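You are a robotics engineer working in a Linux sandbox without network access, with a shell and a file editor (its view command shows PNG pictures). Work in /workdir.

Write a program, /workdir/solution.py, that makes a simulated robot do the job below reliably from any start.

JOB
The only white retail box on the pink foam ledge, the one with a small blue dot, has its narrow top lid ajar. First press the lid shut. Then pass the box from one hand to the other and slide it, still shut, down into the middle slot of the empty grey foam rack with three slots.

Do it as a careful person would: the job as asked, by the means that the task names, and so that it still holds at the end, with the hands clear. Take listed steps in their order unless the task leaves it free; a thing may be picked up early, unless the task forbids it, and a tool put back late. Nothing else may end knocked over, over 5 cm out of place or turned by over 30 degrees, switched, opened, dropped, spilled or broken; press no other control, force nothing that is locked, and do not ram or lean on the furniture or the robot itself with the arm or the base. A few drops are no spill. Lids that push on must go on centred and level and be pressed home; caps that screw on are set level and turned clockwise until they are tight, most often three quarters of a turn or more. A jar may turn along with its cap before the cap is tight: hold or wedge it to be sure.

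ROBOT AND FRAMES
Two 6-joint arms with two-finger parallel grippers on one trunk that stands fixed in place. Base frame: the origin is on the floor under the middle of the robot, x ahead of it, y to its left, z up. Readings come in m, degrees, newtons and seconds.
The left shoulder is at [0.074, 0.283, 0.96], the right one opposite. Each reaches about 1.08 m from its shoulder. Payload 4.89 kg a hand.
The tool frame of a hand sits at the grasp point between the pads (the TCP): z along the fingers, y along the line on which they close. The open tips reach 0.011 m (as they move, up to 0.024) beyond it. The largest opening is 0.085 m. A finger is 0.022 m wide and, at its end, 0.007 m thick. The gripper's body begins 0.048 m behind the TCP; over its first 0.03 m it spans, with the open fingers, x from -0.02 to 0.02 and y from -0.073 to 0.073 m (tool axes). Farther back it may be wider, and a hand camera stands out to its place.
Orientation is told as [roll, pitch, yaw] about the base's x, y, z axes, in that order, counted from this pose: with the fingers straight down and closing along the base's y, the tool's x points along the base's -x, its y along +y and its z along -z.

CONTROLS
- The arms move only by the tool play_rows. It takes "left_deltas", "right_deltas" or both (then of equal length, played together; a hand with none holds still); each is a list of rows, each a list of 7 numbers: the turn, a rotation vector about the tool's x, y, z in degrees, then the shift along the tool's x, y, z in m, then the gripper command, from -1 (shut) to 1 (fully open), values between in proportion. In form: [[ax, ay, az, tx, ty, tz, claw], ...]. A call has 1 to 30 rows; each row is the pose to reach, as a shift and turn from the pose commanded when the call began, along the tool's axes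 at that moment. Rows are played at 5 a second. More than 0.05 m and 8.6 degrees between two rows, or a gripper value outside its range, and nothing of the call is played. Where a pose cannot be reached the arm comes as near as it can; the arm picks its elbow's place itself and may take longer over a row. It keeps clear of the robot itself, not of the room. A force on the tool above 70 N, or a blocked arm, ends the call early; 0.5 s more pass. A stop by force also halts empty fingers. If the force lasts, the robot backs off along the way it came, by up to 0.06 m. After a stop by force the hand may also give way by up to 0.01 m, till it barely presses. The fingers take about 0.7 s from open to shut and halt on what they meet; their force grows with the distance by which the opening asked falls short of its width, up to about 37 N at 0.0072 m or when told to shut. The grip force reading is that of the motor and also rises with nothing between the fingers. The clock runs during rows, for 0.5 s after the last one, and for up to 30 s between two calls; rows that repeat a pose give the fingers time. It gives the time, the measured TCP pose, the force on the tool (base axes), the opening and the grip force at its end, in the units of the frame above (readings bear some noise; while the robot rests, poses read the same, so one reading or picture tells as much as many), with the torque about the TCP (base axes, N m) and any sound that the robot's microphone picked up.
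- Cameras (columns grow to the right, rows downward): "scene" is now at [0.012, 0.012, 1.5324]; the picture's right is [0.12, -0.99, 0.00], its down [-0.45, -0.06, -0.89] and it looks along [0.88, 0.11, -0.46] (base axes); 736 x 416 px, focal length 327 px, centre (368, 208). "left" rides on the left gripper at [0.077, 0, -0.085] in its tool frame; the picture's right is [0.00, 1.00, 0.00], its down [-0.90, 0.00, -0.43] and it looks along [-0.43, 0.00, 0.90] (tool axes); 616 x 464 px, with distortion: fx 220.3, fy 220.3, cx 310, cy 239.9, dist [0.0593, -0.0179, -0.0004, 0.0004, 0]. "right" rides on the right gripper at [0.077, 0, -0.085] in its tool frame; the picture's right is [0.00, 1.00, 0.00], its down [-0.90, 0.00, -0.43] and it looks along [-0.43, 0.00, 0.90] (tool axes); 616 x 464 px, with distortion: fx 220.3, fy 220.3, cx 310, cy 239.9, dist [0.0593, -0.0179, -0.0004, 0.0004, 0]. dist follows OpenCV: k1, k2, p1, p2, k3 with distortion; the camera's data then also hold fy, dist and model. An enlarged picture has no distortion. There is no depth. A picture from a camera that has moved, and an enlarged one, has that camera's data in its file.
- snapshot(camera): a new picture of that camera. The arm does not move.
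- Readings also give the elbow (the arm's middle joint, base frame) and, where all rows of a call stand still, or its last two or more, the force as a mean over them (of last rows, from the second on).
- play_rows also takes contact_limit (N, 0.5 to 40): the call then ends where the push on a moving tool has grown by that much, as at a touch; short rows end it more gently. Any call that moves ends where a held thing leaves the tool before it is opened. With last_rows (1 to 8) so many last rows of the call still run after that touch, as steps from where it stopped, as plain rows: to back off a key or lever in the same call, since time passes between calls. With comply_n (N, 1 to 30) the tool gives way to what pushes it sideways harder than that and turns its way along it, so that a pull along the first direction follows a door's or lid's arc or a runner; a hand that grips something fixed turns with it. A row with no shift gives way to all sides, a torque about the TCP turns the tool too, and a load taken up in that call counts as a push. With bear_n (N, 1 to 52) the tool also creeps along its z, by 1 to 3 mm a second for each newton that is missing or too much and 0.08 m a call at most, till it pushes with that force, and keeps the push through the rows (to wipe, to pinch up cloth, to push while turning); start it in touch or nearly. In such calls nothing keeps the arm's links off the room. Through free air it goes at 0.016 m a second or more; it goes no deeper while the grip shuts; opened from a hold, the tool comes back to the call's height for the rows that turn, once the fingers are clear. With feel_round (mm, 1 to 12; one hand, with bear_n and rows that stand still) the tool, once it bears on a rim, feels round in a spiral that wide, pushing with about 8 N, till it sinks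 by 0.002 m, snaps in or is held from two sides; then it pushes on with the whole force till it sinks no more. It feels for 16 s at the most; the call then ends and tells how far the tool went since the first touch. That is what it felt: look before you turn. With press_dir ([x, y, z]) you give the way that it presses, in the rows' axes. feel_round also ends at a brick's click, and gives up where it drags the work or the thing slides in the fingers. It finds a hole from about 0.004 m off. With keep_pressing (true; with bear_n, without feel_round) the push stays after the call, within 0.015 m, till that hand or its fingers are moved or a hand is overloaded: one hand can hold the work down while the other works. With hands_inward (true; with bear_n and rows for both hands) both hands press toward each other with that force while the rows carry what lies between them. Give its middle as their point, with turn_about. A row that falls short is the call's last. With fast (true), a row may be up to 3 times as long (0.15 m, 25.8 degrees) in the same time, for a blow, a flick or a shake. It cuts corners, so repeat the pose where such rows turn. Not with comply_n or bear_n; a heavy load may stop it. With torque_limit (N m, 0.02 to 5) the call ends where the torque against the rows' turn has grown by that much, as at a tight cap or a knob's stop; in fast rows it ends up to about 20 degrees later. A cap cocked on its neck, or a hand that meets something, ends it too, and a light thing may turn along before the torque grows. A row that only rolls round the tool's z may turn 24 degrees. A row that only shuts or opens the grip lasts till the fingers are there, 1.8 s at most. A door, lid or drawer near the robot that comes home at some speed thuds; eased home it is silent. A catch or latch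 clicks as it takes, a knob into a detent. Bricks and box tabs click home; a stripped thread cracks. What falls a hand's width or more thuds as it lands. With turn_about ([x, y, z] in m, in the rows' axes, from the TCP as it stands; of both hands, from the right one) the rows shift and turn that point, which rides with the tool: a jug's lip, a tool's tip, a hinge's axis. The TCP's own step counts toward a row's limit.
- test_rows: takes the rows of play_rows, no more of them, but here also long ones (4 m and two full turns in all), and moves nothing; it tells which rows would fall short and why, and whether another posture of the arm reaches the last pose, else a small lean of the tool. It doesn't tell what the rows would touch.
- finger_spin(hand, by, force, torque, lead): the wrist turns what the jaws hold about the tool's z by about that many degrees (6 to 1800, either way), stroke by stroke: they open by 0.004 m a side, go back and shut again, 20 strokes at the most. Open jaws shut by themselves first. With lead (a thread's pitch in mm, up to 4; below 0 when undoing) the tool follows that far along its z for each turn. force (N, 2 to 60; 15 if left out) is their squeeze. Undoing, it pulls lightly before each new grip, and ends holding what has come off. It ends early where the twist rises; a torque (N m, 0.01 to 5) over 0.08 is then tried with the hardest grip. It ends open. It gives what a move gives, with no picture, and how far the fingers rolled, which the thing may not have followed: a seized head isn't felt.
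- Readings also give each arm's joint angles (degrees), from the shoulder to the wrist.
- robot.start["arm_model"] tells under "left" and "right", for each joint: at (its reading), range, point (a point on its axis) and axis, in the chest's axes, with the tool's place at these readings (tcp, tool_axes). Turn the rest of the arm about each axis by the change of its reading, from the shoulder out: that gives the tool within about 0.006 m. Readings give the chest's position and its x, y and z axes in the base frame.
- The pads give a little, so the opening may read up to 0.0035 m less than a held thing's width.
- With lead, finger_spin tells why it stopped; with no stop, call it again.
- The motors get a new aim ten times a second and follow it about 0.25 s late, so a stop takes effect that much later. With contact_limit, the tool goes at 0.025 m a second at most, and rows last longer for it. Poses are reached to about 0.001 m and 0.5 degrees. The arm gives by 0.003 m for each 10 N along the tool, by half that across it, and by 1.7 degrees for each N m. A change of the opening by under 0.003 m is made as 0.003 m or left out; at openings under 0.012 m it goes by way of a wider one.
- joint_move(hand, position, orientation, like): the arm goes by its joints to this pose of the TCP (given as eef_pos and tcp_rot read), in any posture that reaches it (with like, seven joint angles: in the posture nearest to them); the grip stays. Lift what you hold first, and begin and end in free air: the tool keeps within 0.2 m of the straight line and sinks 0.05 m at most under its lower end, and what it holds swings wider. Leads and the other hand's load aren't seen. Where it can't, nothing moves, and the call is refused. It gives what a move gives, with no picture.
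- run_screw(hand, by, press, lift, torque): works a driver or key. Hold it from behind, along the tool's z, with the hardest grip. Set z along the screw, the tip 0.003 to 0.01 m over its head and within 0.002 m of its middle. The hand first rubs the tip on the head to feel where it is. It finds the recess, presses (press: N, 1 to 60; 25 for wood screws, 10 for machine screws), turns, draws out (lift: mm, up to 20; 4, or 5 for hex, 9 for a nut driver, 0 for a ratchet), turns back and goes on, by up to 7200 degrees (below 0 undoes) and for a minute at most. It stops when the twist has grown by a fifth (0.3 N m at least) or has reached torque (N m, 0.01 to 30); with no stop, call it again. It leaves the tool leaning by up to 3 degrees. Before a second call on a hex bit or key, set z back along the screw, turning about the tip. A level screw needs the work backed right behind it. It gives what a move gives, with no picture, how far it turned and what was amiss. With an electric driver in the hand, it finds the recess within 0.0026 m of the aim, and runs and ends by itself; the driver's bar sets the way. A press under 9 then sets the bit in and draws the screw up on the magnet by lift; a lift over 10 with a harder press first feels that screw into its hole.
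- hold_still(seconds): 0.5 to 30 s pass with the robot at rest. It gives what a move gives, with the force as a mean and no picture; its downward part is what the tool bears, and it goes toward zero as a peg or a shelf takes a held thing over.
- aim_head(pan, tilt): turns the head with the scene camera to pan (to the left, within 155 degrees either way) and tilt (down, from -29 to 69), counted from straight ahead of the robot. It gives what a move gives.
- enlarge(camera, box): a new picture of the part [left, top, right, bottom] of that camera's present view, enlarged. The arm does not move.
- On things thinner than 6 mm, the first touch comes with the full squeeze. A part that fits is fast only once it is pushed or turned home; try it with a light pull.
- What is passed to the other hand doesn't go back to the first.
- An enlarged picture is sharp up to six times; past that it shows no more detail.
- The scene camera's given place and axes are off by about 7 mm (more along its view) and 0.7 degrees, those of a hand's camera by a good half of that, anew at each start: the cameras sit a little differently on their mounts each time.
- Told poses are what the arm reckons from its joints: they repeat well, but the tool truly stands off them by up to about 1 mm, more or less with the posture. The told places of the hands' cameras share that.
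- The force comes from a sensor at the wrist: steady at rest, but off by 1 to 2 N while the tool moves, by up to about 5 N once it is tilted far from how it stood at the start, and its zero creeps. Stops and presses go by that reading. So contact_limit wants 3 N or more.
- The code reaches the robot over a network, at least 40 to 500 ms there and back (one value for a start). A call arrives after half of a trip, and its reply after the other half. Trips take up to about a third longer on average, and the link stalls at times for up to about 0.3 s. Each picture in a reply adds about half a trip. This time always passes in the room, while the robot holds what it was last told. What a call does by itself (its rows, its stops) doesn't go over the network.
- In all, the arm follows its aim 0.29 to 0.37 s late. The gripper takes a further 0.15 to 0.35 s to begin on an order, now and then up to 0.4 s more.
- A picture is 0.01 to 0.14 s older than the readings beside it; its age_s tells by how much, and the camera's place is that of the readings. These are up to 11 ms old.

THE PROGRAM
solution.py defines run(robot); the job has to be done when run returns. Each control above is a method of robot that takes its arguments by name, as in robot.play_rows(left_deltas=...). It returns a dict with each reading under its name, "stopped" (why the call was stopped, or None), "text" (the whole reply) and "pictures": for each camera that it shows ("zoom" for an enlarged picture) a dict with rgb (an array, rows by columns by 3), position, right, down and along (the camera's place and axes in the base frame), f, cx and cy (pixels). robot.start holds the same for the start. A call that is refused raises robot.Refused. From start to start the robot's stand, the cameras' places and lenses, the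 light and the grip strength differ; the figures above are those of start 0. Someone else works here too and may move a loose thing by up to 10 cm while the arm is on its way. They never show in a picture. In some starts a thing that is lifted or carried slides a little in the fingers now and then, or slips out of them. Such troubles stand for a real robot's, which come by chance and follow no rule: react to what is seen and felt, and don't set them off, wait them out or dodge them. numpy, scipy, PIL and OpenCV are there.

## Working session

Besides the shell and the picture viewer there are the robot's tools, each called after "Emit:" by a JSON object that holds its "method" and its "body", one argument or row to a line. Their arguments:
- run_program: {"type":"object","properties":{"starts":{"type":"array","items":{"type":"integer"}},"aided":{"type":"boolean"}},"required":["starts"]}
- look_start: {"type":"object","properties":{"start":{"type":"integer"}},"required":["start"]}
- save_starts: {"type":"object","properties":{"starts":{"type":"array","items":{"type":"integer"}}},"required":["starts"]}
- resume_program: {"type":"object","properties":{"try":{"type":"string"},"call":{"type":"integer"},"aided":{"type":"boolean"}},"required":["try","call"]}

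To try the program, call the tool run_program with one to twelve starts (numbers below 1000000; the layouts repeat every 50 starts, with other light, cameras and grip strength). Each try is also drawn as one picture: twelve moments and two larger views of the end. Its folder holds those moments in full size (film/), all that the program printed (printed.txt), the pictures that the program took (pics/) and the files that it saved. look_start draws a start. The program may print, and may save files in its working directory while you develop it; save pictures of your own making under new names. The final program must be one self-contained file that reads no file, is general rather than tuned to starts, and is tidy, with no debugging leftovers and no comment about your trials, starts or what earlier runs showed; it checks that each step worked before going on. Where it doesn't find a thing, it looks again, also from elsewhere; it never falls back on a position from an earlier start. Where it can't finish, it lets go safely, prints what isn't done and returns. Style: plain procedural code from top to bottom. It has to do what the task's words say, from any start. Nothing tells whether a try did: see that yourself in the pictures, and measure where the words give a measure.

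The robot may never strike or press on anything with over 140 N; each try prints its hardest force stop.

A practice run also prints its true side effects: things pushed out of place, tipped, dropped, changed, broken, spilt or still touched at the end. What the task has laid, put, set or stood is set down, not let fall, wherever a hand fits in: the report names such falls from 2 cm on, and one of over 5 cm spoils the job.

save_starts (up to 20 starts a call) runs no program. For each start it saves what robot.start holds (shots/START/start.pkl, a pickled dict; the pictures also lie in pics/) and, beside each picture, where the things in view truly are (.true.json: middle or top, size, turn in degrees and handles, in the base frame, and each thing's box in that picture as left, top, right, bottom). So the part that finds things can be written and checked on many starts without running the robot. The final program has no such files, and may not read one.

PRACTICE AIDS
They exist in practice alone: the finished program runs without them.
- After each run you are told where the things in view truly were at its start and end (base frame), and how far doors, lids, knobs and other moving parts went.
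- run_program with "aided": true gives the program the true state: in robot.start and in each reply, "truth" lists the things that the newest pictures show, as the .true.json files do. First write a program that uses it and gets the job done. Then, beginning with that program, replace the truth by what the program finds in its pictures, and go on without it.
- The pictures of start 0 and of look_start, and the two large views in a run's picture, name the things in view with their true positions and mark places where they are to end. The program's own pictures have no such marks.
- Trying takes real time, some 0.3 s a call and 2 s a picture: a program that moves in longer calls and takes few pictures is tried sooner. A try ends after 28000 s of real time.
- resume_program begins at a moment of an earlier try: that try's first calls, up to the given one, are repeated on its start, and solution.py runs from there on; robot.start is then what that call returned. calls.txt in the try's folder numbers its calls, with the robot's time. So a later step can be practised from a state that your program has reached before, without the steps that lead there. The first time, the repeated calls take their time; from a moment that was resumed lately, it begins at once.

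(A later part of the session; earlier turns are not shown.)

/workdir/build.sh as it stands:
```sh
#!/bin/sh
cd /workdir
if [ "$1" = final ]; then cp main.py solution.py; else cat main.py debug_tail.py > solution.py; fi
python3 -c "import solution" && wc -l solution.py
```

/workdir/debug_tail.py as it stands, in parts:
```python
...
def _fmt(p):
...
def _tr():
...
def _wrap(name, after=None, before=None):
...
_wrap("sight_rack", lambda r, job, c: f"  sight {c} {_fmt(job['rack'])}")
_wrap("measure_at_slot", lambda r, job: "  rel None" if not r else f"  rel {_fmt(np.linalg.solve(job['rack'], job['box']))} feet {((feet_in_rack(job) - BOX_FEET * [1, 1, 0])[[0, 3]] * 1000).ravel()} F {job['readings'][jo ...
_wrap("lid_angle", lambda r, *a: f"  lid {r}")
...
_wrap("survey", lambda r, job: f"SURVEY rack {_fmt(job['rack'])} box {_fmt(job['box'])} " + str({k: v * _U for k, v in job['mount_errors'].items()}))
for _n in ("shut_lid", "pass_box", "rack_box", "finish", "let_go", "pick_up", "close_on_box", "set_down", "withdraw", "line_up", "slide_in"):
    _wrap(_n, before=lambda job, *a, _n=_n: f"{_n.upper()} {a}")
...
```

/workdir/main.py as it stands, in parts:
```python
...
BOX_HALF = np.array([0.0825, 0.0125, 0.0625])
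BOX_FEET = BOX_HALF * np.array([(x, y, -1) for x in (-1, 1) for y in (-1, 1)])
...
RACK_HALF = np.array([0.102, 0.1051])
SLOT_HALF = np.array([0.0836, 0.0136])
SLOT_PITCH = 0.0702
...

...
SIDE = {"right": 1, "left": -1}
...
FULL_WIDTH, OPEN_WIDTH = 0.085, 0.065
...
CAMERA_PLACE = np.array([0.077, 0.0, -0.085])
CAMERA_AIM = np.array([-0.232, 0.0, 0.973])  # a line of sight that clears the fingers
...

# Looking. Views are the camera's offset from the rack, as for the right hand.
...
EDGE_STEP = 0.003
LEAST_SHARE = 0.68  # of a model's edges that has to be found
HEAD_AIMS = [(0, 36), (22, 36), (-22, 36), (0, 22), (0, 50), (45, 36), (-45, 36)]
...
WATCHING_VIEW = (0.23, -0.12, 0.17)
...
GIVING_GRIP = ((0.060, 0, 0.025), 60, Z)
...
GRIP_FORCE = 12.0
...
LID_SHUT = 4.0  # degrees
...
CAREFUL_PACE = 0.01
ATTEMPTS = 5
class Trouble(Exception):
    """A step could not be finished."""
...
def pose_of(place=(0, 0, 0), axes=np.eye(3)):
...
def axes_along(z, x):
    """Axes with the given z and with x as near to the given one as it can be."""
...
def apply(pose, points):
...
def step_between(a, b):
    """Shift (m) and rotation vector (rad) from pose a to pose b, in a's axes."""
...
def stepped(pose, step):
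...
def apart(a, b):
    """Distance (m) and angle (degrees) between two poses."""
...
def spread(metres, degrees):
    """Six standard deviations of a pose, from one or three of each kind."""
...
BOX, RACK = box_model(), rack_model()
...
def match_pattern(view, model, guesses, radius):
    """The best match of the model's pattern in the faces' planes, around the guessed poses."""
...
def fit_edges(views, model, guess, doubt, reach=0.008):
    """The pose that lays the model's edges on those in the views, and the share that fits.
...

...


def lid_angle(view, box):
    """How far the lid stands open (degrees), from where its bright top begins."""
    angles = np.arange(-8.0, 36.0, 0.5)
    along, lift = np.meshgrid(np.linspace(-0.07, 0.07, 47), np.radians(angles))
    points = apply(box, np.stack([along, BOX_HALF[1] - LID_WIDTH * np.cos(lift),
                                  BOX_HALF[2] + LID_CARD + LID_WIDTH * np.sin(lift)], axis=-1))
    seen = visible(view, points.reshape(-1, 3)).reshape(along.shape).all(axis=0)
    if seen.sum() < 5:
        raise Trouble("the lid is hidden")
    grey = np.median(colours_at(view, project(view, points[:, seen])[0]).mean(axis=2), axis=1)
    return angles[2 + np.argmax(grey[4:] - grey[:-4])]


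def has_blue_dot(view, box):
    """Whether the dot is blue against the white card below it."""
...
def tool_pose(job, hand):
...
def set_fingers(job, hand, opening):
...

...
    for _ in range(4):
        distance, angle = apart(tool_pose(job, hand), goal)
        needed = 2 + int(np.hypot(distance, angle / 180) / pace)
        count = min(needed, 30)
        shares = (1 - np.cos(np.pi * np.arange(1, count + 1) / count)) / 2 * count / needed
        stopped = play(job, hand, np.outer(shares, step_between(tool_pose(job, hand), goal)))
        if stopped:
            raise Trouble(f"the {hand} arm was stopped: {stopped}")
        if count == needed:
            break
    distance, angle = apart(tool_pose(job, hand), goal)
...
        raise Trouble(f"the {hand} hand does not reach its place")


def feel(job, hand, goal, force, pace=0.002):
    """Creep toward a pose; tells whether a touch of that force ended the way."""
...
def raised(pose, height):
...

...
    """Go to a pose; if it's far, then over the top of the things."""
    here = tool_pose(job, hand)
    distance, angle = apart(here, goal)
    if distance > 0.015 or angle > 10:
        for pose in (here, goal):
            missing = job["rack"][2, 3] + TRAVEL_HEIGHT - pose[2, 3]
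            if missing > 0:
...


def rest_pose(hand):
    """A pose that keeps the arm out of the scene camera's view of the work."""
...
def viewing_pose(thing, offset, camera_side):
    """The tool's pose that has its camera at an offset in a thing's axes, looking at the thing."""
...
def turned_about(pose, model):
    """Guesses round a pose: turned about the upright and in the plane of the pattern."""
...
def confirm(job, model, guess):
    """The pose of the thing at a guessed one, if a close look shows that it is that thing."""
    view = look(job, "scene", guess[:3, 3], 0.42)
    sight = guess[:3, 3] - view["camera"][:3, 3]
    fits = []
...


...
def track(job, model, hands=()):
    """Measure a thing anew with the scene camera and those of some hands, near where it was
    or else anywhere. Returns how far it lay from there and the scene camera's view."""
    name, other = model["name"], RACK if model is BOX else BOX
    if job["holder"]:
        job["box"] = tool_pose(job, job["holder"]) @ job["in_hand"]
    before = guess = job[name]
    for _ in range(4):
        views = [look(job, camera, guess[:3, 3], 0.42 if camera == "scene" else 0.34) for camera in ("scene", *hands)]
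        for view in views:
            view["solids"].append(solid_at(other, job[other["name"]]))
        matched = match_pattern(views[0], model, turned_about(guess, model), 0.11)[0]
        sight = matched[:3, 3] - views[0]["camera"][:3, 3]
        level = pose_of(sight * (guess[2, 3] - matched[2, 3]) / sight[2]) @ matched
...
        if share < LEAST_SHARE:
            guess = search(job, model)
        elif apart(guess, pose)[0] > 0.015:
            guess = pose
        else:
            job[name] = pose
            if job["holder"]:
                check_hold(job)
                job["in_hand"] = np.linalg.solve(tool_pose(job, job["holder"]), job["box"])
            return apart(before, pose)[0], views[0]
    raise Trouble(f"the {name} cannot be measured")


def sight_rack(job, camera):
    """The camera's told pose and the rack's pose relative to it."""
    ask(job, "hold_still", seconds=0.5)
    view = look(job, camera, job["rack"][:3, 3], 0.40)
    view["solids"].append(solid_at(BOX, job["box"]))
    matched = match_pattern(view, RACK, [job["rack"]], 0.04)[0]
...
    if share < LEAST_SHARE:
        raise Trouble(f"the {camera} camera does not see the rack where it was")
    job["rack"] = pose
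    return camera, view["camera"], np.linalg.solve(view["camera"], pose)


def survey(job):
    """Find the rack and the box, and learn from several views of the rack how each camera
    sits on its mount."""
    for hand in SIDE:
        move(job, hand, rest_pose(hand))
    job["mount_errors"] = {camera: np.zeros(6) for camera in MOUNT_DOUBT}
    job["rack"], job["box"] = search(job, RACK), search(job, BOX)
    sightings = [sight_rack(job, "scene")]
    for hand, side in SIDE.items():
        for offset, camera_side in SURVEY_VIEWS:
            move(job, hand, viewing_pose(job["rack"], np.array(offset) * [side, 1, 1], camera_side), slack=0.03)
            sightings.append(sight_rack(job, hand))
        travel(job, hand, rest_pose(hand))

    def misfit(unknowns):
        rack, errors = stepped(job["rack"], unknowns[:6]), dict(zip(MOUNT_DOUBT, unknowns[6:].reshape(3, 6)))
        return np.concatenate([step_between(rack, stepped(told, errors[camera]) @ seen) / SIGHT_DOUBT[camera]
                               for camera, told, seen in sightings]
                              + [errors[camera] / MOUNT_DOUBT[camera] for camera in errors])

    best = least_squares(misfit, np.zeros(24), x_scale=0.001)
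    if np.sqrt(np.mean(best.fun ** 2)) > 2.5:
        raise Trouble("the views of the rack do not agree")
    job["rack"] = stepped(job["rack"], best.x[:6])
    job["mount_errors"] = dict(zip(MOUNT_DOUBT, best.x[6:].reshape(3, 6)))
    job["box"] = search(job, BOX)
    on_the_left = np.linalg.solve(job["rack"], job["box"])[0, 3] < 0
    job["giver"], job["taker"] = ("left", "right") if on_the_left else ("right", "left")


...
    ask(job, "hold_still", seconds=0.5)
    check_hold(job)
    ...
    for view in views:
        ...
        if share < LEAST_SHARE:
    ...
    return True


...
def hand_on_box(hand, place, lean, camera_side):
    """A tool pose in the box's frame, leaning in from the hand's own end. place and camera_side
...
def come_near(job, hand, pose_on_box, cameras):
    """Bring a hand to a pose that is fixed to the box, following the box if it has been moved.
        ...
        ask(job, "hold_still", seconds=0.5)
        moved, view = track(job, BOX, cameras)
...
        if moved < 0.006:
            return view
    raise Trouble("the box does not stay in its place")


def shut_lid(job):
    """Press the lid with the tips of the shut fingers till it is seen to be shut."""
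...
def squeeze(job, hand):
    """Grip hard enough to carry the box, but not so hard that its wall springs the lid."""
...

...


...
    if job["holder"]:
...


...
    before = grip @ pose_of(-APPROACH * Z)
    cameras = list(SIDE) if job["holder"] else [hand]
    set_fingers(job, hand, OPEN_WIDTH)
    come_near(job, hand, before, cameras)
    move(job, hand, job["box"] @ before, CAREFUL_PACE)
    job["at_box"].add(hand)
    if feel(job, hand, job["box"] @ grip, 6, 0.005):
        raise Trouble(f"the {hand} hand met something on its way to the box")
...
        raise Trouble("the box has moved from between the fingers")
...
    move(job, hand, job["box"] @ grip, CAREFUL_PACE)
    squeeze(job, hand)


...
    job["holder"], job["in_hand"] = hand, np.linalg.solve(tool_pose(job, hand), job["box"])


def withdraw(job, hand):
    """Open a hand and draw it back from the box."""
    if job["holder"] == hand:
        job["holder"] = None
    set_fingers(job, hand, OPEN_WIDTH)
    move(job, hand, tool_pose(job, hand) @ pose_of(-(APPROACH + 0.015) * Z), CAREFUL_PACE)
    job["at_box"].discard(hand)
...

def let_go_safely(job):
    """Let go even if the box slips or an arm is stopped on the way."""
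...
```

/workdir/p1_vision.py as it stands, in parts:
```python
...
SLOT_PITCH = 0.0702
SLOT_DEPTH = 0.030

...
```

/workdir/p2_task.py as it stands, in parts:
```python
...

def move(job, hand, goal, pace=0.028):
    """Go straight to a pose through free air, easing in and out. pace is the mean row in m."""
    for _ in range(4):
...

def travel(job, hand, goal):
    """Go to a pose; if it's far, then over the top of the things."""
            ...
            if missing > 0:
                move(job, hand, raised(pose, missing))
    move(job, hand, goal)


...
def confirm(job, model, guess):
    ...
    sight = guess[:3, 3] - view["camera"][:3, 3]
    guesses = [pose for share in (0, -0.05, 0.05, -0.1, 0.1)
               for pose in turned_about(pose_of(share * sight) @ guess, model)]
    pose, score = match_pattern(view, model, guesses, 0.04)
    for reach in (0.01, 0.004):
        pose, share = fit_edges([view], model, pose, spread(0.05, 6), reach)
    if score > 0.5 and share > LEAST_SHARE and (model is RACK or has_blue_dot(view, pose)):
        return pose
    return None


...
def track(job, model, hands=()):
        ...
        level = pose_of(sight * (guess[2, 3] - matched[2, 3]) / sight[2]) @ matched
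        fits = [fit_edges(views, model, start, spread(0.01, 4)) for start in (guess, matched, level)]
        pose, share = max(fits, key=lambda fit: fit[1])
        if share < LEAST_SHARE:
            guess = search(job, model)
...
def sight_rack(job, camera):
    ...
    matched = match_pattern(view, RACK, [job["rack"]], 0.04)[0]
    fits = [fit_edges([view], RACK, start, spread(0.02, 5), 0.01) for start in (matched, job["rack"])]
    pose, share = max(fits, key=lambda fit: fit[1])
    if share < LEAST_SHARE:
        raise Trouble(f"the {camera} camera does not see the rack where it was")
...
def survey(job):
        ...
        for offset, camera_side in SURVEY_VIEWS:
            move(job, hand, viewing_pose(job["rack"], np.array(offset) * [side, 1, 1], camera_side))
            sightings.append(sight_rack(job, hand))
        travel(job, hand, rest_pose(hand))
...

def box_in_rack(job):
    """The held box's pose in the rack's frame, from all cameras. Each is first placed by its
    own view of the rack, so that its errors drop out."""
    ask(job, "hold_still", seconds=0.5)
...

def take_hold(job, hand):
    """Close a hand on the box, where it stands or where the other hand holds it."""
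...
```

```bash
cd /workdir && python3 - <<'EOF'
s=open('main.py').read()
def rep(a,b,n=1):
    global s
    assert s.count(a)==n,(a,s.count(a))
    s=s.replace(a,b)
rep('SLOT_DEPTH = 0.030','SLOT_DEPTH = 0.0285')
rep('LEAST_SHARE = 0.55','LEAST_SHARE = 0.68')
rep('TAKING_GRIP = ((0.0475, 0, 0.0405), 45, X)','TAKING_GRIP = ((0.0595, 0, 0.0395), 45, X)')
rep('''CAMERA_AIM = np.array([-0.232, 0.0, 0.973])  # a line of sight that clears the fingers
''','''CAMERA_AIM = np.array([-0.232, 0.0, 0.973])  # a line of sight that clears the fingers
SHIFT_GRID, TURN_GRID = 0.001, np.radians(0.5)  # the arms' finest steps, along the base's axes
''')
rep('''def move(job, hand, goal, pace=0.028):
    """Go straight to a pose through free air, easing in and out. pace is the mean row in m."""''',
'''def move(job, hand, goal, pace=0.028, slack=0.008):
    """Go straight to a pose through free air, easing in and out. pace is the mean row and
    slack the distance by which the hand may fall short, in m."""''')
rep('''    distance, angle = apart(tool_pose(job, hand), goal)
    if distance > 0.008 or angle > 4:
''','''    distance, angle = apart(tool_pose(job, hand), goal)
    if distance > slack or angle > 500 * slack:
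''')
rep('''def travel(job, hand, goal):''','''def travel(job, hand, goal, slack=0.008):''')
rep('''                move(job, hand, raised(pose, missing))
    move(job, hand, goal)
''','''                move(job, hand, raised(pose, missing), slack=0.03)
    move(job, hand, goal, slack=slack)
''')
rep('''    guesses = [pose for share in (0, -0.05, 0.05, -0.1, 0.1)
               for pose in turned_about(pose_of(share * sight) @ guess, model)]
    pose, score = match_pattern(view, model, guesses, 0.04)
    for reach in (0.01, 0.004):
        pose, share = fit_edges([view], model, pose, spread(0.05, 6), reach)
    if score > 0.5 and share > LEAST_SHARE and (model is RACK or has_blue_dot(view, pose)):
        return pose
    return None
''','''    fits = []
    for farther in np.linspace(-0.16, 0.16, 9):
        pose, score = match_pattern(view, model, turned_about(pose_of(farther * sight) @ guess, model), 0.04)
        if score > 0.45:
            fits.append(fit_edges([view], model, pose, spread(0.05, 6), 0.01))
    pose, share = best_fit(fits + [(guess, 0.0)])
    return pose if share > LEAST_SHARE and (model is RACK or has_blue_dot(view, pose)) else None
''')
rep('''def lid_angle(view, box):''','''def best_fit(fits):
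    return max(fits, key=lambda fit: fit[1])


def lid_angle(view, box):''')
rep('''        fits = [fit_edges(views, model, start, spread(0.01, 4)) for start in (guess, matched, level)]
        pose, share = max(fits, key=lambda fit: fit[1])
''','''        pose, share = best_fit(fit_edges(views, model, start, spread(0.01, 4)) for start in (guess, matched, level))
''')
rep('''    fits = [fit_edges([view], RACK, start, spread(0.02, 5), 0.01) for start in (matched, job["rack"])]
    pose, share = max(fits, key=lambda fit: fit[1])
''','''    pose, share = best_fit(fit_edges([view], RACK, start, spread(0.02, 5), 0.01) for start in (matched, job["rack"]))
''')
rep('''np.array(offset) * [side, 1, 1], camera_side))
''','''np.array(offset) * [side, 1, 1], camera_side), slack=0.03)
''')
i=s.index('def take_hold(job, hand):'); j=s.index('def let_go_safely(job):')
s=s[:i]+'''def grip_of(job, hand):
    return hand_on_box(hand, *(GIVING_GRIP if hand == job["giver"] else TAKING_GRIP))


def check_slide(job):
    """A box that has slid a little is carried on as measured; one that has slid far is not."""
    if job["holder"]:
        distance, angle = apart(grip_of(job, job["holder"]), np.linalg.inv(job["in_hand"]))
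        if distance > 0.01 or angle > 12:
            raise Trouble("the box has slid in the fingers")


def close_on_box(job, hand):
    """Close a hand on the box, where it rests or where the other hand holds it."""
    grip = grip_of(job, hand)
    before = grip @ pose_of(-APPROACH * Z)
    cameras = list(SIDE) if job["holder"] else [hand]
    set_fingers(job, hand, OPEN_WIDTH)
    come_near(job, hand, before, cameras)
    move(job, hand, job["box"] @ before, CAREFUL_PACE)
    job["at_box"].add(hand)
    if feel(job, hand, job["box"] @ grip, 6, 0.005):
        raise Trouble(f"the {hand} hand met something on its way to the box")
    if track(job, BOX, cameras)[0] > 0.01:
        raise Trouble("the box has moved from between the fingers")
    check_slide(job)
    move(job, hand, job["box"] @ grip, CAREFUL_PACE)
    squeeze(job, hand)


def hold_with(job, hand):
    job["holder"], job["in_hand"] = hand, np.linalg.solve(tool_pose(job, hand), job["box"])


def withdraw(job, hand):
    """Open a hand and draw it back from the box."""
    if job["holder"] == hand:
        job["holder"] = None
    set_fingers(job, hand, OPEN_WIDTH)
    move(job, hand, tool_pose(job, hand) @ pose_of(-(APPROACH + 0.015) * Z), CAREFUL_PACE)
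    job["at_box"].discard(hand)


def shift_box(job, goal):
    """Move the held box to a pose and measure where it then is."""
    move(job, job["holder"], goal @ np.linalg.inv(job["in_hand"]), CAREFUL_PACE)
    track(job, BOX, [job["holder"]])


def legs(start, goal):
    """Poses a few cm apart on the straight way to a goal."""
    count = 1 + int(apart(start, goal)[0] / LEG)
    return [stepped(start, step_between(start, goal) * (leg + 1) / count) for leg in range(count)]


def carry(job, goal):
    """Carry the box to a pose, looking after each leg whether it still sits in the fingers."""
    for pose in legs(job["box"], goal):
        shift_box(job, pose)
        check_slide(job)


def over_rack(job, box):
    """The pose above a given one at which the box is square with the rack and clears it."""
    x, y, _ = np.linalg.solve(job["rack"], box)[:3, 3]
    return job["rack"] @ pose_of((x, y, BOX_HALF[2] + CLEARANCE))


def beside_rack(job):
    """The box's pose standing on the ledge next to the rack, in line with where it stood."""
    y = np.linalg.solve(job["rack"], job["stood"])[1, 3]
    place = apply(job["rack"], np.array([SIDE[job["giver"]] * (RACK_HALF[0] + BOX_HALF[0] + 0.02), y, 0]))
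    return pose_of((*place[:2], job["stood"][2, 3]), axes_along(Z, job["rack"][:3, 0]))


def feet_in_rack(job):
    return apply(np.linalg.solve(job["rack"], job["box"]), BOX_FEET)


def is_seated(job, slack):
    """Whether the box stands on the floor of the middle slot."""
    feet = feet_in_rack(job)
    return bool(np.all(np.abs(feet[:, :2]) < SLOT_HALF + slack) and np.all(feet[:, 2] < slack - SLOT_DEPTH))


def set_down(job):
    """Stand the held box on the ledge, unless it stands there or in its slot already."""
    hand = job["holder"]
    track(job, BOX, [hand])
    ledge = job["stood"][2, 3] - BOX_HALF[2]
    if is_seated(job, 0.003) or apply(job["box"], BOX_FEET)[:, 2].max() < ledge + 0.004:
        return
    if np.abs(feet_in_rack(job)[:, 0]).min() < RACK_HALF[0] + 0.005:
        shift_box(job, pose_of(job["rack"][:3, 2] * (CLEARANCE - feet_in_rack(job)[:, 2].min())) @ job["box"])
        for pose in legs(over_rack(job, job["box"]), over_rack(job, beside_rack(job))):
            shift_box(job, pose)
    stand = pose_of((*job["box"][:2, 3], job["stood"][2, 3]), axes_along(Z, job["box"][:3, 0]))
    shift_box(job, raised(stand, 0.006))
    feel(job, hand, raised(stand, -0.002) @ np.linalg.inv(job["in_hand"]), 4)
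    job["box"] = stand


def let_go(job):
    """Set the box down if it is still held, and clear the hands."""
    for hand in job["at_box"] - {job["holder"]}:
        withdraw(job, hand)
    if job["holder"]:
        other = next(hand for hand in SIDE if hand != job["holder"])
        travel(job, other, rest_pose(other))
        set_down(job)
        withdraw(job, job["holder"])
    if job["rack"] is not None:
        for hand in SIDE:
            travel(job, hand, rest_pose(hand))


# ---------------------------------------------------------------- the job

def keep_lid_shut(job):
    """With the hands clear: look at the resting box and press its lid again if it is open."""
    view = track(job, BOX)[1]
    if lid_angle(view, job["box"]) >= LID_SHUT:
        shut_lid(job)
        let_go(job)


def pick_up(job, hand):
    keep_lid_shut(job)
    close_on_box(job, hand)
    hold_with(job, hand)
    if job["stood"] is None:
        job["stood"] = job["box"]
    carry(job, job["box"] @ pose_of(LIFT * Z))


def pass_box(job):
    """Lift the box with one hand and close the other on it in the air. The first hand counts
    as its holder till the second is seen to have it."""
    pick_up(job, job["giver"])
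    track(job, RACK)
    carry(job, raised(beside_rack(job), LIFT))
    close_on_box(job, job["taker"])
    if track(job, BOX, list(SIDE))[0] > 0.006:
        raise Trouble("the box slid while the second hand closed on it")
    hold_with(job, job["taker"])


def misalignment(job, box, goal):
    """The most by which the part of the box that goes into the slot lies beside its goal."""
    corners = np.vstack([BOX_FEET, BOX_FEET + SLOT_DEPTH * Z])
    errors = np.abs((apply(box, corners) - apply(goal, corners)) @ job["rack"][:3, :3])
    return (errors * [1, 1, 0.3]).max()


def nearest_on_grid(job, goal):
    """Of the tool poses that whole steps of the arm reach, the one that best lines the box up."""
    tool = tool_pose(job, job["holder"])
    wanted = Rotation.from_matrix(goal[:3, :3] @ job["box"][:3, :3].T).as_rotvec()
    choices = []
    for extra in product((-1, 0, 1), repeat=3):
        spin = Rotation.from_rotvec((np.round(wanted / TURN_GRID) + extra) * TURN_GRID)
        turned = pose_of(tool[:3, 3], spin.as_matrix() @ tool[:3, :3])
        shift = (apply(goal, BOX_FEET) - apply(turned @ job["in_hand"], BOX_FEET)).mean(axis=0)
        choices.append(pose_of(np.round(shift / SHIFT_GRID) * SHIFT_GRID) @ turned)
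    return min(choices, key=lambda pose: misalignment(job, pose @ job["in_hand"], goal))


def line_up(job):
    """Bring the box just above the slot's mouth, so that it enters when lowered."""
    goal = raised(job["rack"] @ pose_of(BOX_HALF[2] * Z), HOVER)
    for tolerance in np.linspace(0.0004, 0.0008, 8):
        if not measure_at_slot(job):
            raise Trouble("the box and the slot are not where they were")
        check_slide(job)
        if misalignment(job, job["box"], goal) < tolerance:
            return
        move(job, job["holder"], nearest_on_grid(job, goal), CAREFUL_PACE)
    raise Trouble("the box cannot be lined up with the slot")


def slide_in(job):
    """Lower the box into the slot in stages; tells whether it went down to the floor."""
    hand, way = job["holder"], -(HOVER + 0.004) * Z
    for depth, next_depth in ((0.004, 0.016), (0.016, SLOT_DEPTH + 0.002), (SLOT_DEPTH, SLOT_DEPTH)):
        feel(job, hand, pose_of(way) @ tool_pose(job, hand), 5)
        if not measure_at_slot(job):
            raise Trouble("the box has slid on its way into the slot")
        feet = feet_in_rack(job)
        if feet[:, 2].max() > 0.003 - depth:
            return False
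        way = job["rack"][:3, :3] @ (-next_depth * Z - feet.mean(axis=0))
    return is_seated(job, 0.002)


def bring_over_slot(job):
    """Carry the shut box over the middle slot, and place the free hand to watch it."""
    giver = job["giver"]
    view = track(job, BOX, [job["holder"]])[1]
    check_slide(job)
    if lid_angle(view, job["box"]) >= LID_SHUT:
        raise Trouble("the lid has come open")
    track(job, RACK)
    carry(job, over_rack(job, job["box"]))
    carry(job, over_rack(job, job["rack"]))
    offset = np.array(WATCHING_VIEW) * [SIDE[giver], 1, 1]
    travel(job, giver, viewing_pose(job["rack"] @ pose_of(0.03 * Z), offset, -SIDE[giver] * X), 0.03)


def rack_box(job):
    """Leave the box to the second hand, slide it into the middle slot, let go and see that it
    sits there."""
    if job["holder"]:
        withdraw(job, job["giver"])
    else:
        track(job, RACK)
        track(job, BOX)
        if is_seated(job, 0.004):
            return
        pick_up(job, job["taker"])
    bring_over_slot(job)
    for _ in range(ATTEMPTS):
        track(job, BOX, list(SIDE))
        track(job, RACK, list(SIDE))
        line_up(job)
        if slide_in(job):
            break
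        carry(job, pose_of(job["rack"][:3, 2] * (0.008 - feet_in_rack(job)[:, 2].min())) @ job["box"])
    else:
        raise Trouble("the box does not go into the slot")
    withdraw(job, job["taker"])
    track(job, BOX, list(SIDE))
    if not is_seated(job, 0.004):
        raise Trouble("the box does not sit in the slot")


def finish(job):
    let_go(job)
    keep_lid_shut(job)


'''+s[j:]
rep('''def box_in_rack(job):
    """The held box's pose in the rack's frame, from all cameras. Each is first placed by its
    own view of the rack, so that its errors drop out."""''','''def measure_at_slot(job):
    """Measure the held box finely with all cameras; tells whether that worked. Each camera is
    first placed by its own view of the rack, so that its errors drop out."""''')
rep('''        if share < LEAST_SHARE:
            return None
        view["camera"]''','''        if share < LEAST_SHARE:
            return False
        view["camera"]''')
rep('''    if share < LEAST_SHARE:
        return None
    job["box"], job["in_hand"] = box, np.linalg.solve(tool_pose(job, job["holder"]), box)
    return np.linalg.solve(rack, box)
''','''    if share < LEAST_SHARE:
        return False
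    job["box"], job["in_hand"] = box, np.linalg.solve(tool_pose(job, job["holder"]), box)
    return True
''')
rep('''        moved, view = track(job, BOX, cameras)
        if moved < 0.006:
''','''        moved, view = track(job, BOX, cameras)
        check_slide(job)
        if moved < 0.006:
''')
rep('''APPROACH, LIFT, CLEARANCE, TRAVEL_HEIGHT = 0.07, 0.035, 0.015, 0.19
''','''APPROACH, LIFT, LEG = 0.07, 0.035, 0.06
HOVER, CLEARANCE, TRAVEL_HEIGHT = 0.004, 0.015, 0.19  # over the rack
''')
open('main.py','w').write(s)

d=open('debug_tail.py').read()
a=d.index('_wrap("box_in_rack"'); b=d.index('\n',a)
d=d[:a]+'''_wrap("measure_at_slot", lambda r, job: "  rel None" if not r else f"  rel {_fmt(np.linalg.solve(job['rack'], job['box']))} feet {((feet_in_rack(job) - BOX_FEET * [1, 1, 0])[[0, 3]] * 1000).ravel()} F {job['readings'][job['taker'] + '_contact_force']} {_tr()}")'''+d[b:]
d=d.replace('"take_hold", "withdraw"','"close_on_box", "set_down", "withdraw"')
open('debug_tail.py','w').write(d)
EOF
./build.sh
```

```text
983 solution.py
```

Emit:
{"method": "run_program", "body": {
  "starts": [0,1,2,3],
  "aided": true
}}

```text
start 0: the program ran to its end; ended at 307 s after 312 calls; force stops 0; side effects: none; picture: runs/012_start0/film.png
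truly, at the start (base frame, m): blue-dot retail box lid middle [0.907, 0.158, 0.88], turned to 23.3 degrees (shut 0.0, open 110.0); blue-dot retail box middle [0.906, 0.158, 0.812], turned -72.0 degrees; middle rack slot top [0.915, -0.1, 0.762], turned -90.0 degrees; blue-dot retail box left dust flap middle [0.883, 0.227, 0.876], turned to 13.4 degrees (shut 0.0, open 90.0); blue-dot retail box tuck tab middle [0.896, 0.155, 0.878], turned to 103.0 degrees (shut 90.0, open 22.0); mobile phone middle [0.906, 0.358, 0.754], turned -89.0 degrees
truly, at the end (base frame, m): blue-dot retail box lid middle [0.927, -0.101, 0.887], turned to -0.0 degrees (shut 0.0, open 110.0); blue-dot retail box middle [0.921, -0.101, 0.824], turned -90.0 degrees; middle rack slot top [0.915, -0.1, 0.762], turned -90.0 degrees
truly, parts that move: blue-dot retail box lid turns from 0 (shut) to 110 (open) degrees: 23.3 at the start, -0 to 23.3 on the way, -0 at the end; blue-dot retail box left dust flap turns from 0 (shut) to 90 (open) degrees: 13.4 at the start, 0.9 to 13.4 on the way, 0.9 at the end; blue-dot retail box tuck tab turns from 90 (shut) to 22 (open) degrees: 103 at the start, 87.9 to 103 on the way, 88.1 at the end; first green pallet slides from 0 (shut) to 343 (open) mm: -0 at the start, -0 to -0 on the way, -0 at the end; pink-dot retail box left dust flap turns from 0 (shut) to 90 (open) degrees: 80 at the start, 80 to 80 on the way, 80 at the end; blue-dot retail box right dust flap turns from 0 (shut) to 90 (open) degrees: 13.4 at the start, 0.8 to 13.4 on the way, 0.9 at the end; pink-dot retail box tuck tab turns from 90 (shut) to 22 (open) degrees: 16 at the start, 16 to 16 on the way, 16 at the end; pink-dot retail box lid turns from 0 (shut) to 110 (open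) degrees: 84.4 at the start, 84.4 to 84.4 on the way, 84.4 at the end
Trying to pass the box to the other hand: the box has slid in the fingers
Trying to pass the box to the other hand: the box has slid in the fingers
Done: the box was shut and passed on, and sits in the middle slot.

start 1: the program ran to its end; ended at 255 s after 240 calls; force stops 0; side effects: none; picture: runs/012_start1/film.png
truly, at the start (base frame, m): blue-dot retail box lid middle [0.857, 0.208, 0.88], turned to 23.3 degrees (shut 0.0, open 110.0); blue-dot retail box middle [0.856, 0.208, 0.812], turned -72.0 degrees; middle rack slot top [0.865, -0.05, 0.762], turned -90.0 degrees; blue-dot retail box tuck tab middle [0.846, 0.205, 0.878], turned to 103.0 degrees (shut 90.0, open 22.0)
truly, at the end (base frame, m): blue-dot retail box lid middle [0.876, -0.051, 0.887], turned to -0.0 degrees (shut 0.0, open 110.0); blue-dot retail box middle [0.871, -0.051, 0.824], turned -90.0 degrees; middle rack slot top [0.865, -0.05, 0.762], turned -90.0 degrees; yellow film scrap middle [0.797, -0.457, 0.767], turned -90.0 degrees; yellow film scrap middle [0.802, -0.375, 0.765], turned -90.0 degrees
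truly, parts that move: blue-dot retail box lid turns from 0 (shut) to 110 (open) degrees: 23.3 at the start, -0 to 23.3 on the way, -0 at the end; blue-dot retail box tuck tab turns from 90 (shut) to 22 (open) degrees: 103 at the start, 87.9 to 103 on the way, 88.1 at the end; blue-dot retail box left dust flap turns from 0 (shut) to 90 (open) degrees: 13.4 at the start, 0.9 to 13.4 on the way, 0.9 at the end; first green pallet slides from 0 (shut) to 343 (open) mm: -0 at the start, -0 to -0 on the way, -0 at the end; pink-dot retail box left dust flap turns from 0 (shut) to 90 (open) degrees: 80 at the start, 80 to 80 on the way, 80 at the end; pink-dot retail box tuck tab turns from 90 (shut) to 22 (open) degrees: 16 at the start, 16 to 16 on the way, 16 at the end; blue-dot retail box right dust flap turns from 0 (shut) to 90 (open) degrees: 13.4 at the start, 0.8 to 13.4 on the way, 0.9 at the end; second green pallet slides from 0 (shut) to 343 (open) mm: 0 at the start, 0 to 0 on the way, 0 at the end
Done: the box was shut and passed on, and sits in the middle slot.

start 2: the program ran to its end; ended at 168 s after 135 calls; force stops 0; side effects: none; picture: runs/012_start2/film.png
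truly, at the start (base frame, m): blue-dot retail box lid middle [0.807, 0.158, 0.88], turned to 23.3 degrees (shut 0.0, open 110.0); blue-dot retail box middle [0.806, 0.158, 0.812], turned -72.0 degrees; middle rack slot top [0.815, -0.1, 0.762], turned -90.0 degrees; blue-dot retail box left dust flap middle [0.783, 0.227, 0.876], turned to 13.4 degrees (shut 0.0, open 90.0); grey tape ball middle [0.778, -0.289, 0.755], turned -90.0 degrees; foam box rack middle [0.816, -0.1, 0.775], turned -90.0 degrees; blue-dot retail box tuck tab middle [0.796, 0.155, 0.878], turned to 103.0 degrees (shut 90.0, open 22.0); mobile phone middle [0.806, 0.358, 0.754], turned -89.0 degrees; yellow film scrap middle [0.752, -0.425, 0.765], turned -90.0 degrees
truly, at the end (base frame, m): blue-dot retail box lid middle [0.807, 0.158, 0.88], turned to 23.3 degrees (shut 0.0, open 110.0); blue-dot retail box middle [0.806, 0.158, 0.812], turned -72.0 degrees; middle rack slot top [0.815, -0.1, 0.762], turned -90.0 degrees; blue-dot retail box left dust flap middle [0.783, 0.227, 0.876], turned to 13.4 degrees (shut 0.0, open 90.0); yellow film scrap middle [0.752, -0.425, 0.765], turned -90.0 degrees; yellow film scrap middle [0.747, -0.507, 0.767], turned -90.0 degrees; blue-dot retail box tuck tab middle [0.796, 0.155, 0.878], turned to 103.0 degrees (shut 90.0, open 22.0); grey tape ball middle [0.778, -0.289, 0.755], turned -90.0 degrees
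truly, parts that move: blue-dot retail box lid turns from 0 (shut) to 110 (open) degrees: 23.3 at the start, 23.3 to 23.3 on the way, 23.3 at the end; blue-dot retail box left dust flap turns from 0 (shut) to 90 (open) degrees: 13.4 at the start, 13.4 to 13.4 on the way, 13.4 at the end; blue-dot retail box tuck tab turns from 90 (shut) to 22 (open) degrees: 103 at the start, 103 to 103 on the way, 103 at the end; first green pallet slides from 0 (shut) to 343 (open) mm: -0 at the start, -0 to -0 on the way, -0 at the end; pink-dot retail box left dust flap turns from 0 (shut) to 90 (open) degrees: 80 at the start, 80 to 80 on the way, 80 at the end; blue-dot retail box right dust flap turns from 0 (shut) to 90 (open) degrees: 13.4 at the start, 13.4 to 13.4 on the way, 13.4 at the end; second green pallet slides from 0 (shut) to 343 (open) mm: 0 at the start, 0 to 0 on the way, 0 at the end
Trying to find the box and the rack: the right camera does not see the rack where it was
Trying to find the box and the rack: the right camera does not see the rack where it was
Trying to find the box and the rack: the right camera does not see the rack where it was
Trying to find the box and the rack: the right camera does not see the rack where it was
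Trying to find the box and the rack: the right camera does not see the rack where it was
Not done: find the box and the rack; press the lid shut; pass the box to the other hand; slide the box into the middle slot; leave the box shut, with the hands clear

start 3: the program ran to its end; ended at 263 s after 260 calls; force stops 0; side effects: none; picture: runs/012_start3/film.png
truly, at the start (base frame, m): blue-dot retail box lid middle [0.857, 0.158, 0.88], turned to 23.3 degrees (shut 0.0, open 110.0); blue-dot retail box middle [0.856, 0.158, 0.812], turned -72.0 degrees; middle rack slot top [0.865, -0.1, 0.762], turned -90.0 degrees; grey tape ball middle [0.828, -0.289, 0.755], turned -90.0 degrees; yellow film scrap middle [0.802, -0.425, 0.765], turned -90.0 degrees; foam box rack middle [0.866, -0.1, 0.775], turned -90.0 degrees; blue-dot retail box tuck tab middle [0.846, 0.155, 0.878], turned to 103.0 degrees (shut 90.0, open 22.0); yellow film scrap middle [0.797, -0.507, 0.767], turned -90.0 degrees
truly, at the end (base frame, m): blue-dot retail box lid middle [0.877, -0.1, 0.887], turned to -0.0 degrees (shut 0.0, open 110.0); blue-dot retail box middle [0.871, -0.1, 0.824], turned -90.0 degrees; middle rack slot top [0.865, -0.1, 0.762], turned -90.0 degrees; yellow film scrap middle [0.802, -0.425, 0.765], turned -90.0 degrees; yellow film scrap middle [0.797, -0.507, 0.767], turned -90.0 degrees
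truly, parts that move: blue-dot retail box lid turns from 0 (shut) to 110 (open) degrees: 23.3 at the start, -0 to 23.3 on the way, -0 at the end; blue-dot retail box tuck tab turns from 90 (shut) to 22 (open) degrees: 103 at the start, 87.9 to 103 on the way, 88.1 at the end; blue-dot retail box left dust flap turns from 0 (shut) to 90 (open) degrees: 13.4 at the start, 0.9 to 13.4 on the way, 0.9 at the end; first green pallet slides from 0 (shut) to 343 (open) mm: -0 at the start, -0 to -0 on the way, -0 at the end; pink-dot retail box left dust flap turns from 0 (shut) to 90 (open) degrees: 80 at the start, 80 to 80 on the way, 80 at the end; blue-dot retail box right dust flap turns from 0 (shut) to 90 (open) degrees: 13.4 at the start, 0.8 to 13.4 on the way, 0.9 at the end; second green pallet slides from 0 (shut) to 343 (open) mm: 0 at the start, 0 to 0 on the way, 0 at the end; pink-dot retail box tuck tab turns from 90 (shut) to 22 (open) degrees: 16 at the start, 16 to 16 on the way, 16 at the end
Done: the box was shut and passed on, and sits in the middle slot.
```

```bash
cd /workdir && cut -c1-200 runs/012_start2/log.txt | head -12; echo; sed -n '/PASS_BOX/,$p' runs/012_start0/log.txt | cut -c1-215 | sed 's/TRUE/T/'
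```

```text
   5.1 #6     confirm rack [809.9 -88.6 785.4 | yaw -89.4 inpl 0.1 lean -5.3] [0.4, 1.0, 1.0, 1.0, 0.84, 0.84, 0.84, 0.84, 0.3]
   7.6 #10    confirm box [794.2 169.2 808.0 | yaw -71.5 inpl 0.3 lean -0.6] [0.28, 0.34, 0.99, 0.99, 0.99, 0.99, 0.5, 0.37, 0.31]
  10.2 #13    sight scene [809.9 -88.6 785.4 | yaw -89.4 inpl 0.1 lean -5.3] [1.0, 1.0]
  16.8 #17    sight right [818.1 -103.7 791.4 | yaw -90.1 inpl 0.2 lean -4.7] [1.0, 0.26]
  22.6 #21    sight right [819.0 -101.1 793.2 | yaw -90.3 inpl -0.3 lean -4.9] [1.0, 1.0]
  28.6 #25    X sight_rack the right camera does not see the rack where it was [0.67, 0.68]
  28.6 #25    X survey the right camera does not see the rack where it was [0.31, 1.0, 1.0, 1.0, 0.26, 1.0, 1.0, 0.67, 0.68]
  28.6 #25  LET_GO ()
  38.6 #33    confirm rack [810.0 -88.6 785.3 | yaw -89.4 inpl 0.1 lean -5.3] [0.39, 1.0, 1.0, 1.0, 0.83, 0.83, 0.84, 0.85, 0.3]
  41.0 #37    confirm box [794.2 169.2 808.0 | yaw -71.5 inpl 0.3 lean -0.6] [0.24, 0.35, 0.99, 0.99, 0.99, 0.99, 0.52, 0.37, 0.3]
  43.4 #40    sight scene [809.9 -88.6 785.4 | yaw -89.4 inpl 0.1 lean -5.3] [1.0, 1.0]
  49.9 #44    sight right [818.0 -103.7 791.5 | yaw -90.0 inpl 0.2 lean -4.8] [1.0, 0.26]

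  96.1 #68  PASS_BOX ()
  96.1 #68  PICK_UP ('left',)
  96.1 #70    track box [] moved 0.6 [904.9 157.5 812.8 | yaw -71.9 inpl 0.1 lean 0.1] T [0.906, 0.158, 0.812] yaw -72.0 tilt 0 lid -0.0 [0.9, 0.9, 0.9]
  96.1 #70    lid 1.5 
  96.1 #70  CLOSE_ON_BOX ('left',)
  98.3 #71    fingers left 65.0 -> 65.6 0.0N 
 106.1 #78    track box ['left'] moved 0.6 [905.4 157.6 812.4 | yaw -71.9 inpl 0.1 lean -0.1] T [0.906, 0.158, 0.812] yaw -72.0 tilt 0 lid -0.0 [0.87, 0.87, 0.87]
 111.9 #80    feel left False short [-0.23  0.83  0.25 -0.18  0.16  0.33] F [0.6, 0.8, 2.3] 
 111.9 #84    track box ['left'] moved 0.2 [905.5 157.6 812.4 | yaw -72.0 inpl 0.0 lean 0.0] T [0.906, 0.158, 0.812] yaw -72.0 tilt 0 lid -0.0 [0.97, 0.42, 0.42]
 116.2 #86    fingers left 21.3 -> 24.4 10.4N 
 117.9 #91    track box ['left'] moved 1.3 [906.3 156.7 846.4 | yaw -72.0 inpl 0.1 lean -0.2] T [0.906, 0.157, 0.847] yaw -72.0 tilt 0 lid -0.0 [0.87, 0.42, 0.42]
 117.9 #93    track rack [] moved 0.1 [917.4 -100.4 791.5 | yaw -89.9 inpl 0.0 lean -4.6]  [1.0, 1.0, 1.0]
 122.5 #102   track box ['left'] moved 39.8 [904.2 124.0 812.7 | yaw -89.0 inpl 0.3 lean 0.6] T [0.904, 0.124, 0.813] yaw -89.0 tilt 0 lid -0.0 [0.25, 0.96, 0.4, 1.0, 0.99, 0.98]
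 122.5 #102   X pass_box the box has slid in the fingers 
 122.5 #102 LET_GO ()
 125.2 #103 SET_DOWN ()
 125.2 #107   track box ['left'] moved 0.2 [904.2 124.0 812.6 | yaw -89.0 inpl 0.3 lean 0.6] T [0.904, 0.124, 0.813] yaw -89.0 tilt 0 lid -0.0 [1.0, 0.97, 0.99]
 125.2 #107 WITHDRAW ('left',)
 128.3 #108   fingers left 65.0 -> 65.2 0.0N 
 140.0 #112 PASS_BOX ()
 140.0 #112 PICK_UP ('left',)
 140.0 #114   track box [] moved 0.5 [904.7 124.0 812.4 | yaw -88.7 inpl 0.4 lean 0.0] T [0.905, 0.124, 0.812] yaw -89.0 tilt 0 lid -0.0 [0.99, 0.99, 0.99]
 140.0 #114   lid 2.0 
 140.0 #114 CLOSE_ON_BOX ('left',)
 142.1 #115   fingers left 65.0 -> 65.2 0.0N 
 151.5 #122   track box ['left'] moved 0.4 [904.4 123.9 812.6 | yaw -89.1 inpl 0.2 lean -0.1] T [0.905, 0.124, 0.812] yaw -89.0 tilt 0 lid -0.0 [0.93, 0.93, 0.93]
 157.5 #124   feel left False short [ 0.17 -0.56 -0.5   0.31 -0.18  0.11] F [0.2, 1.1, 2.1] 
 157.5 #128   track box ['left'] moved 0.1 [904.5 124.0 812.5 | yaw -89.2 inpl 0.1 lean 0.0] T [0.905, 0.124, 0.812] yaw -89.0 tilt 0 lid -0.0 [0.97, 0.97, 0.97]
 161.8 #130   fingers left 21.3 -> 24.4 12.8N 
 164.2 #139   track box ['left'] moved 21.1 [905.0 130.0 827.2 | yaw -88.9 inpl 0.4 lean 0.3] T [0.905, 0.13, 0.827] yaw -89.0 tilt 0 lid -0.0 [0.48, 0.88, 0.53, 0.89, 0.47, 0.47]
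 164.2 #139   X pick_up the box has slid in the fingers 
 164.2 #139   X pass_box the box has slid in the fingers 
 164.2 #139 LET_GO ()
 166.9 #140 SET_DOWN ()
 166.9 #144   track box ['left'] moved 0.2 [904.9 130.0 827.2 | yaw -88.9 inpl 0.4 lean 0.3] T [0.905, 0.13, 0.827] yaw -89.0 tilt 0 lid -0.0 [0.9, 0.46, 0.46]
 168.8 #149   track box ['left'] moved 0.3 [904.4 130.6 817.8 | yaw -88.9 inpl 0.1 lean -0.1] T [0.905, 0.131, 0.818] yaw -89.0 tilt 0 lid -0.0 [0.94, 0.94, 0.94]
 171.3 #150    ! play_rows stopped in row 5 (left hand): the force on the tool changed by as much as was asked; the commanded pose now lies on the row's line, as far along as the tool got []
 171.3 #150   feel left True short [-2.38 -0.37  0.41  0.01  0.13  0.07] F [-0.4, 0.6, 2.0] 
 171.3 #150 WITHDRAW ('left',)
 173.6 #151   fingers left 65.0 -> 65.2 0.0N 
 185.3 #155 PASS_BOX ()
 185.3 #155 PICK_UP ('left',)
 185.3 #157   track box [] moved 0.7 [904.9 129.4 812.0 | yaw -88.4 inpl 0.4 lean -0.1] T [0.904, 0.13, 0.812] yaw -89.0 tilt 0 lid -0.0 [0.97, 0.97, 0.97]
 185.3 #157   lid 2.0 
 185.3 #157 CLOSE_ON_BOX ('left',)
 187.4 #158   fingers left 65.0 -> 65.2 0.0N 
 196.6 #165   track box ['left'] moved 1.2 [904.0 129.3 812.7 | yaw -88.9 inpl 0.2 lean -0.1] T [0.904, 0.13, 0.812] yaw -89.0 tilt 0 lid -0.0 [0.93, 0.93, 0.93]
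 202.8 #167   feel left False short [-1.26 -0.05 -0.39  0.42 -0.48 -0.3 ] F [0.2, 0.9, 1.5] 
 202.8 #171   track box ['left'] moved 0.5 [904.4 129.4 812.4 | yaw -89.0 inpl 0.1 lean -0.0] T [0.904, 0.13, 0.812] yaw -89.0 tilt 0 lid -0.0 [0.94, 0.94, 0.94]
 207.0 #173   fingers left 21.3 -> 24.4 10.4N 
 208.7 #178   track box ['left'] moved 1.0 [905.5 129.4 847.2 | yaw -88.8 inpl 0.1 lean -0.1] T [0.905, 0.13, 0.847] yaw -89.0 tilt 0 lid -0.0 [0.91, 0.36, 0.36]
 208.7 #180   track rack [] moved 0.1 [917.4 -100.4 791.5 | yaw -89.9 inpl 0.0 lean -4.6]  [1.0, 1.0, 1.0]
 211.5 #185   track box ['left'] moved 0.5 [903.9 103.3 847.0 | yaw -89.6 inpl 0.1 lean -0.1] T [0.904, 0.104, 0.847] yaw -90.0 tilt 0 lid -0.0 [0.93, 0.35, 0.34]
 211.5 #185 CLOSE_ON_BOX ('right',)
 214.4 #186   fingers right 65.0 -> 65.2 0.0N 
 223.6 #195   track box ['right', 'left'] moved 0.1 [903.5 103.7 847.8 | yaw -89.5 inpl 0.1 lean -0.1] T [0.904, 0.104, 0.848] yaw -90.0 tilt 0 lid -0.0 [0.93, 0.28, 0.27]
 230.1 #197   feel right False short [ 0.51 -0.24 -0.77 -0.15  0.26 -0.01] F [0.7, 0.3, 0.5] 
 230.1 #203   track box ['right', 'left'] moved 0.1 [903.5 103.7 847.9 | yaw -89.6 inpl 0.2 lean -0.0] T [0.904, 0.104, 0.848] yaw -90.0 tilt 0 lid -0.0 [0.96, 0.38, 0.38]
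 234.9 #205   fingers right 21.3 -> 24.4 10.3N 
 234.9 #211   track box ['right', 'left'] moved 0.3 [903.7 103.9 847.8 | yaw -89.9 inpl -0.1 lean -0.0] T [0.904, 0.104, 0.848] yaw -90.0 tilt 0 lid -0.0 [0.98, 0.98, 0.98]
 234.9 #211 RACK_BOX ()
 234.9 #211 WITHDRAW ('left',)
 238.4 #212   fingers left 65.0 -> 65.2 0.0N 
 241.1 #217   track box ['right'] moved 0.8 [902.9 103.6 848.1 | yaw -89.4 inpl 0.2 lean -0.0] T [0.904, 0.104, 0.848] yaw -90.0 tilt 0 lid -0.0 [0.92, 0.51, 0.51]
 241.1 #217   lid 1.5 
 241.1 #219   track rack [] moved 0.1 [917.5 -100.4 791.4 | yaw -89.9 inpl 0.0 lean -4.6]  [1.0, 1.0, 1.0]
 244.2 #224   track box ['right'] moved 0.7 [903.7 103.2 869.8 | yaw -89.3 inpl -0.1 lean -4.7] T [0.904, 0.104, 0.869] yaw -90.0 tilt 5 lid -0.0 [0.88, 0.38, 0.4]
 247.1 #229   track box ['right'] moved 1.2 [910.0 53.3 869.1 | yaw -90.3 inpl 0.0 lean -4.9] T [0.91, 0.053, 0.869] yaw -90.0 tilt 5 lid -0.0 [0.88, 0.43, 0.41]
 249.9 #234   track box ['right'] moved 0.1 [913.0 0.5 869.8 | yaw -89.3 inpl -0.0 lean -4.3] T [0.913, 0.001, 0.87] yaw -90.0 tilt 4 lid -0.0 [0.93, 0.4, 0.4]
 252.9 #239   track box ['right'] moved 0.5 [918.3 -49.2 868.7 | yaw -89.5 inpl 0.0 lean -4.8] T [0.919, -0.049, 0.869] yaw -90.0 tilt 5 lid -0.0 [0.89, 0.39, 0.39]
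 255.8 #244   track box ['right'] moved 0.1 [923.8 -100.6 868.9 | yaw -90.6 inpl -0.5 lean -4.7] T [0.924, -0.1, 0.869] yaw -90.0 tilt 5 lid -0.0 [0.86, 0.4, 0.41]
 262.3 #253   track box ['right', 'left'] moved 0.2 [923.8 -100.4 868.8 | yaw -90.3 inpl -0.5 lean -4.7] T [0.924, -0.1, 0.869] yaw -90.0 tilt 5 lid -0.0 [0.94, 0.35, 0.35]
 262.3 #259   track rack ['right', 'left'] moved 0.2 [917.4 -100.4 791.3 | yaw -90.0 inpl -0.0 lean -4.6]  [0.91, 0.54, 0.54]
 262.3 #259 LINE_UP ()
 265.9 #266   rel [-0.1 0.6 77.5 | yaw -0.7 inpl -0.7 lean -0.2] feet [ 0.52  1.31 14.06  0.79 -0.61 15.89] F [1.1, 1.0, -0.5] T [0.924, -0.1, 0.869] yaw -90.0 tilt 5 lid -0.0 [1.0, 0.87, 0.88, 0.88]
 269.6 #274   rel [-0.1 0.1 66.6 | yaw -0.1 inpl 0.3 lean -0.1] feet [-0.45  0.03  4.6  -0.43 -0.12  3.56] F [0.5, 1.2, -1.0] T [0.923, -0.1, 0.858] yaw -90.0 tilt 5 lid -0.0 [1.0, 0.89, 0.91, 0.86]
 269.6 #274 SLIDE_IN ()
 272.8 #275   feel right False short [-0.13  0.22 -0.13 -0.1  -0.   -0.  ] F [0.3, -0.1, -0.3] 
 273.9 #282   rel [-0.3 0.5 58.6 | yaw 0.2 inpl 0.6 lean -0.9] feet [-0.86 -0.74 -2.89 -0.96 -0.14 -4.87] F [0.5, 0.1, -0.1] T [0.923, -0.1, 0.85] yaw -90.0 tilt 5 lid -0.0 [1.0, 0.91, 0.91, 0.89]
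 277.5 #283   feel right False short [ 0.11  0.34 -0.19 -0.07 -0.09 -0.08] F [0.3, 0.7, 0.3] 
 278.6 #290   rel [0.4 1.1 46.4 | yaw 0.2 inpl 0.6 lean -0.9] feet [ -0.17  -0.27 -15.06  -0.28   0.36 -17.15] F [0.4, 0.6, -0.1] T [0.922, -0.101, 0.838] yaw -90.0 tilt 5 lid -0.0 [1.0, 0.96, 0.9, 0.85]
 282.5 #291   feel right False short [ 1.12 -0.23  1.04 -0.03 -0.01  0.07] F [0.3, 0.5, 3.5] 
 283.6 #298   rel [0.9 0.9 34.0 | yaw 0.2 inpl 0.3 lean -1.0] feet [  0.59  -0.42 -27.82   0.5    0.12 -29.25] F [0.3, 0.7, 3.4] T [0.921, -0.101, 0.824] yaw -90.0 tilt 5 lid -0.0 [1.0, 0.96, 0.9, 0.87]
 283.6 #298 WITHDRAW ('right',)
 287.5 #299   fingers right 65.0 -> 64.8 0.1N 
 290.2 #306   track box ['right', 'left'] moved 0.9 [920.6 -101.2 824.3 | yaw -89.7 inpl 0.2 lean -4.5] T [0.921, -0.101, 0.824] yaw -90.0 tilt 4 lid -0.0 [0.88, 0.88, 0.88]
 290.2 #306 FINISH ()
 290.2 #306 LET_GO ()
 306.7 #312   track box [] moved 2.0 [918.8 -101.0 825.0 | yaw -89.7 inpl 0.2 lean -6.6] T [0.921, -0.101, 0.824] yaw -90.0 tilt 4 lid -0.0 [0.93, 0.93, 0.93]
 306.7 #312   lid -1.5 
 306.7 #312 END cpu 14.1
```

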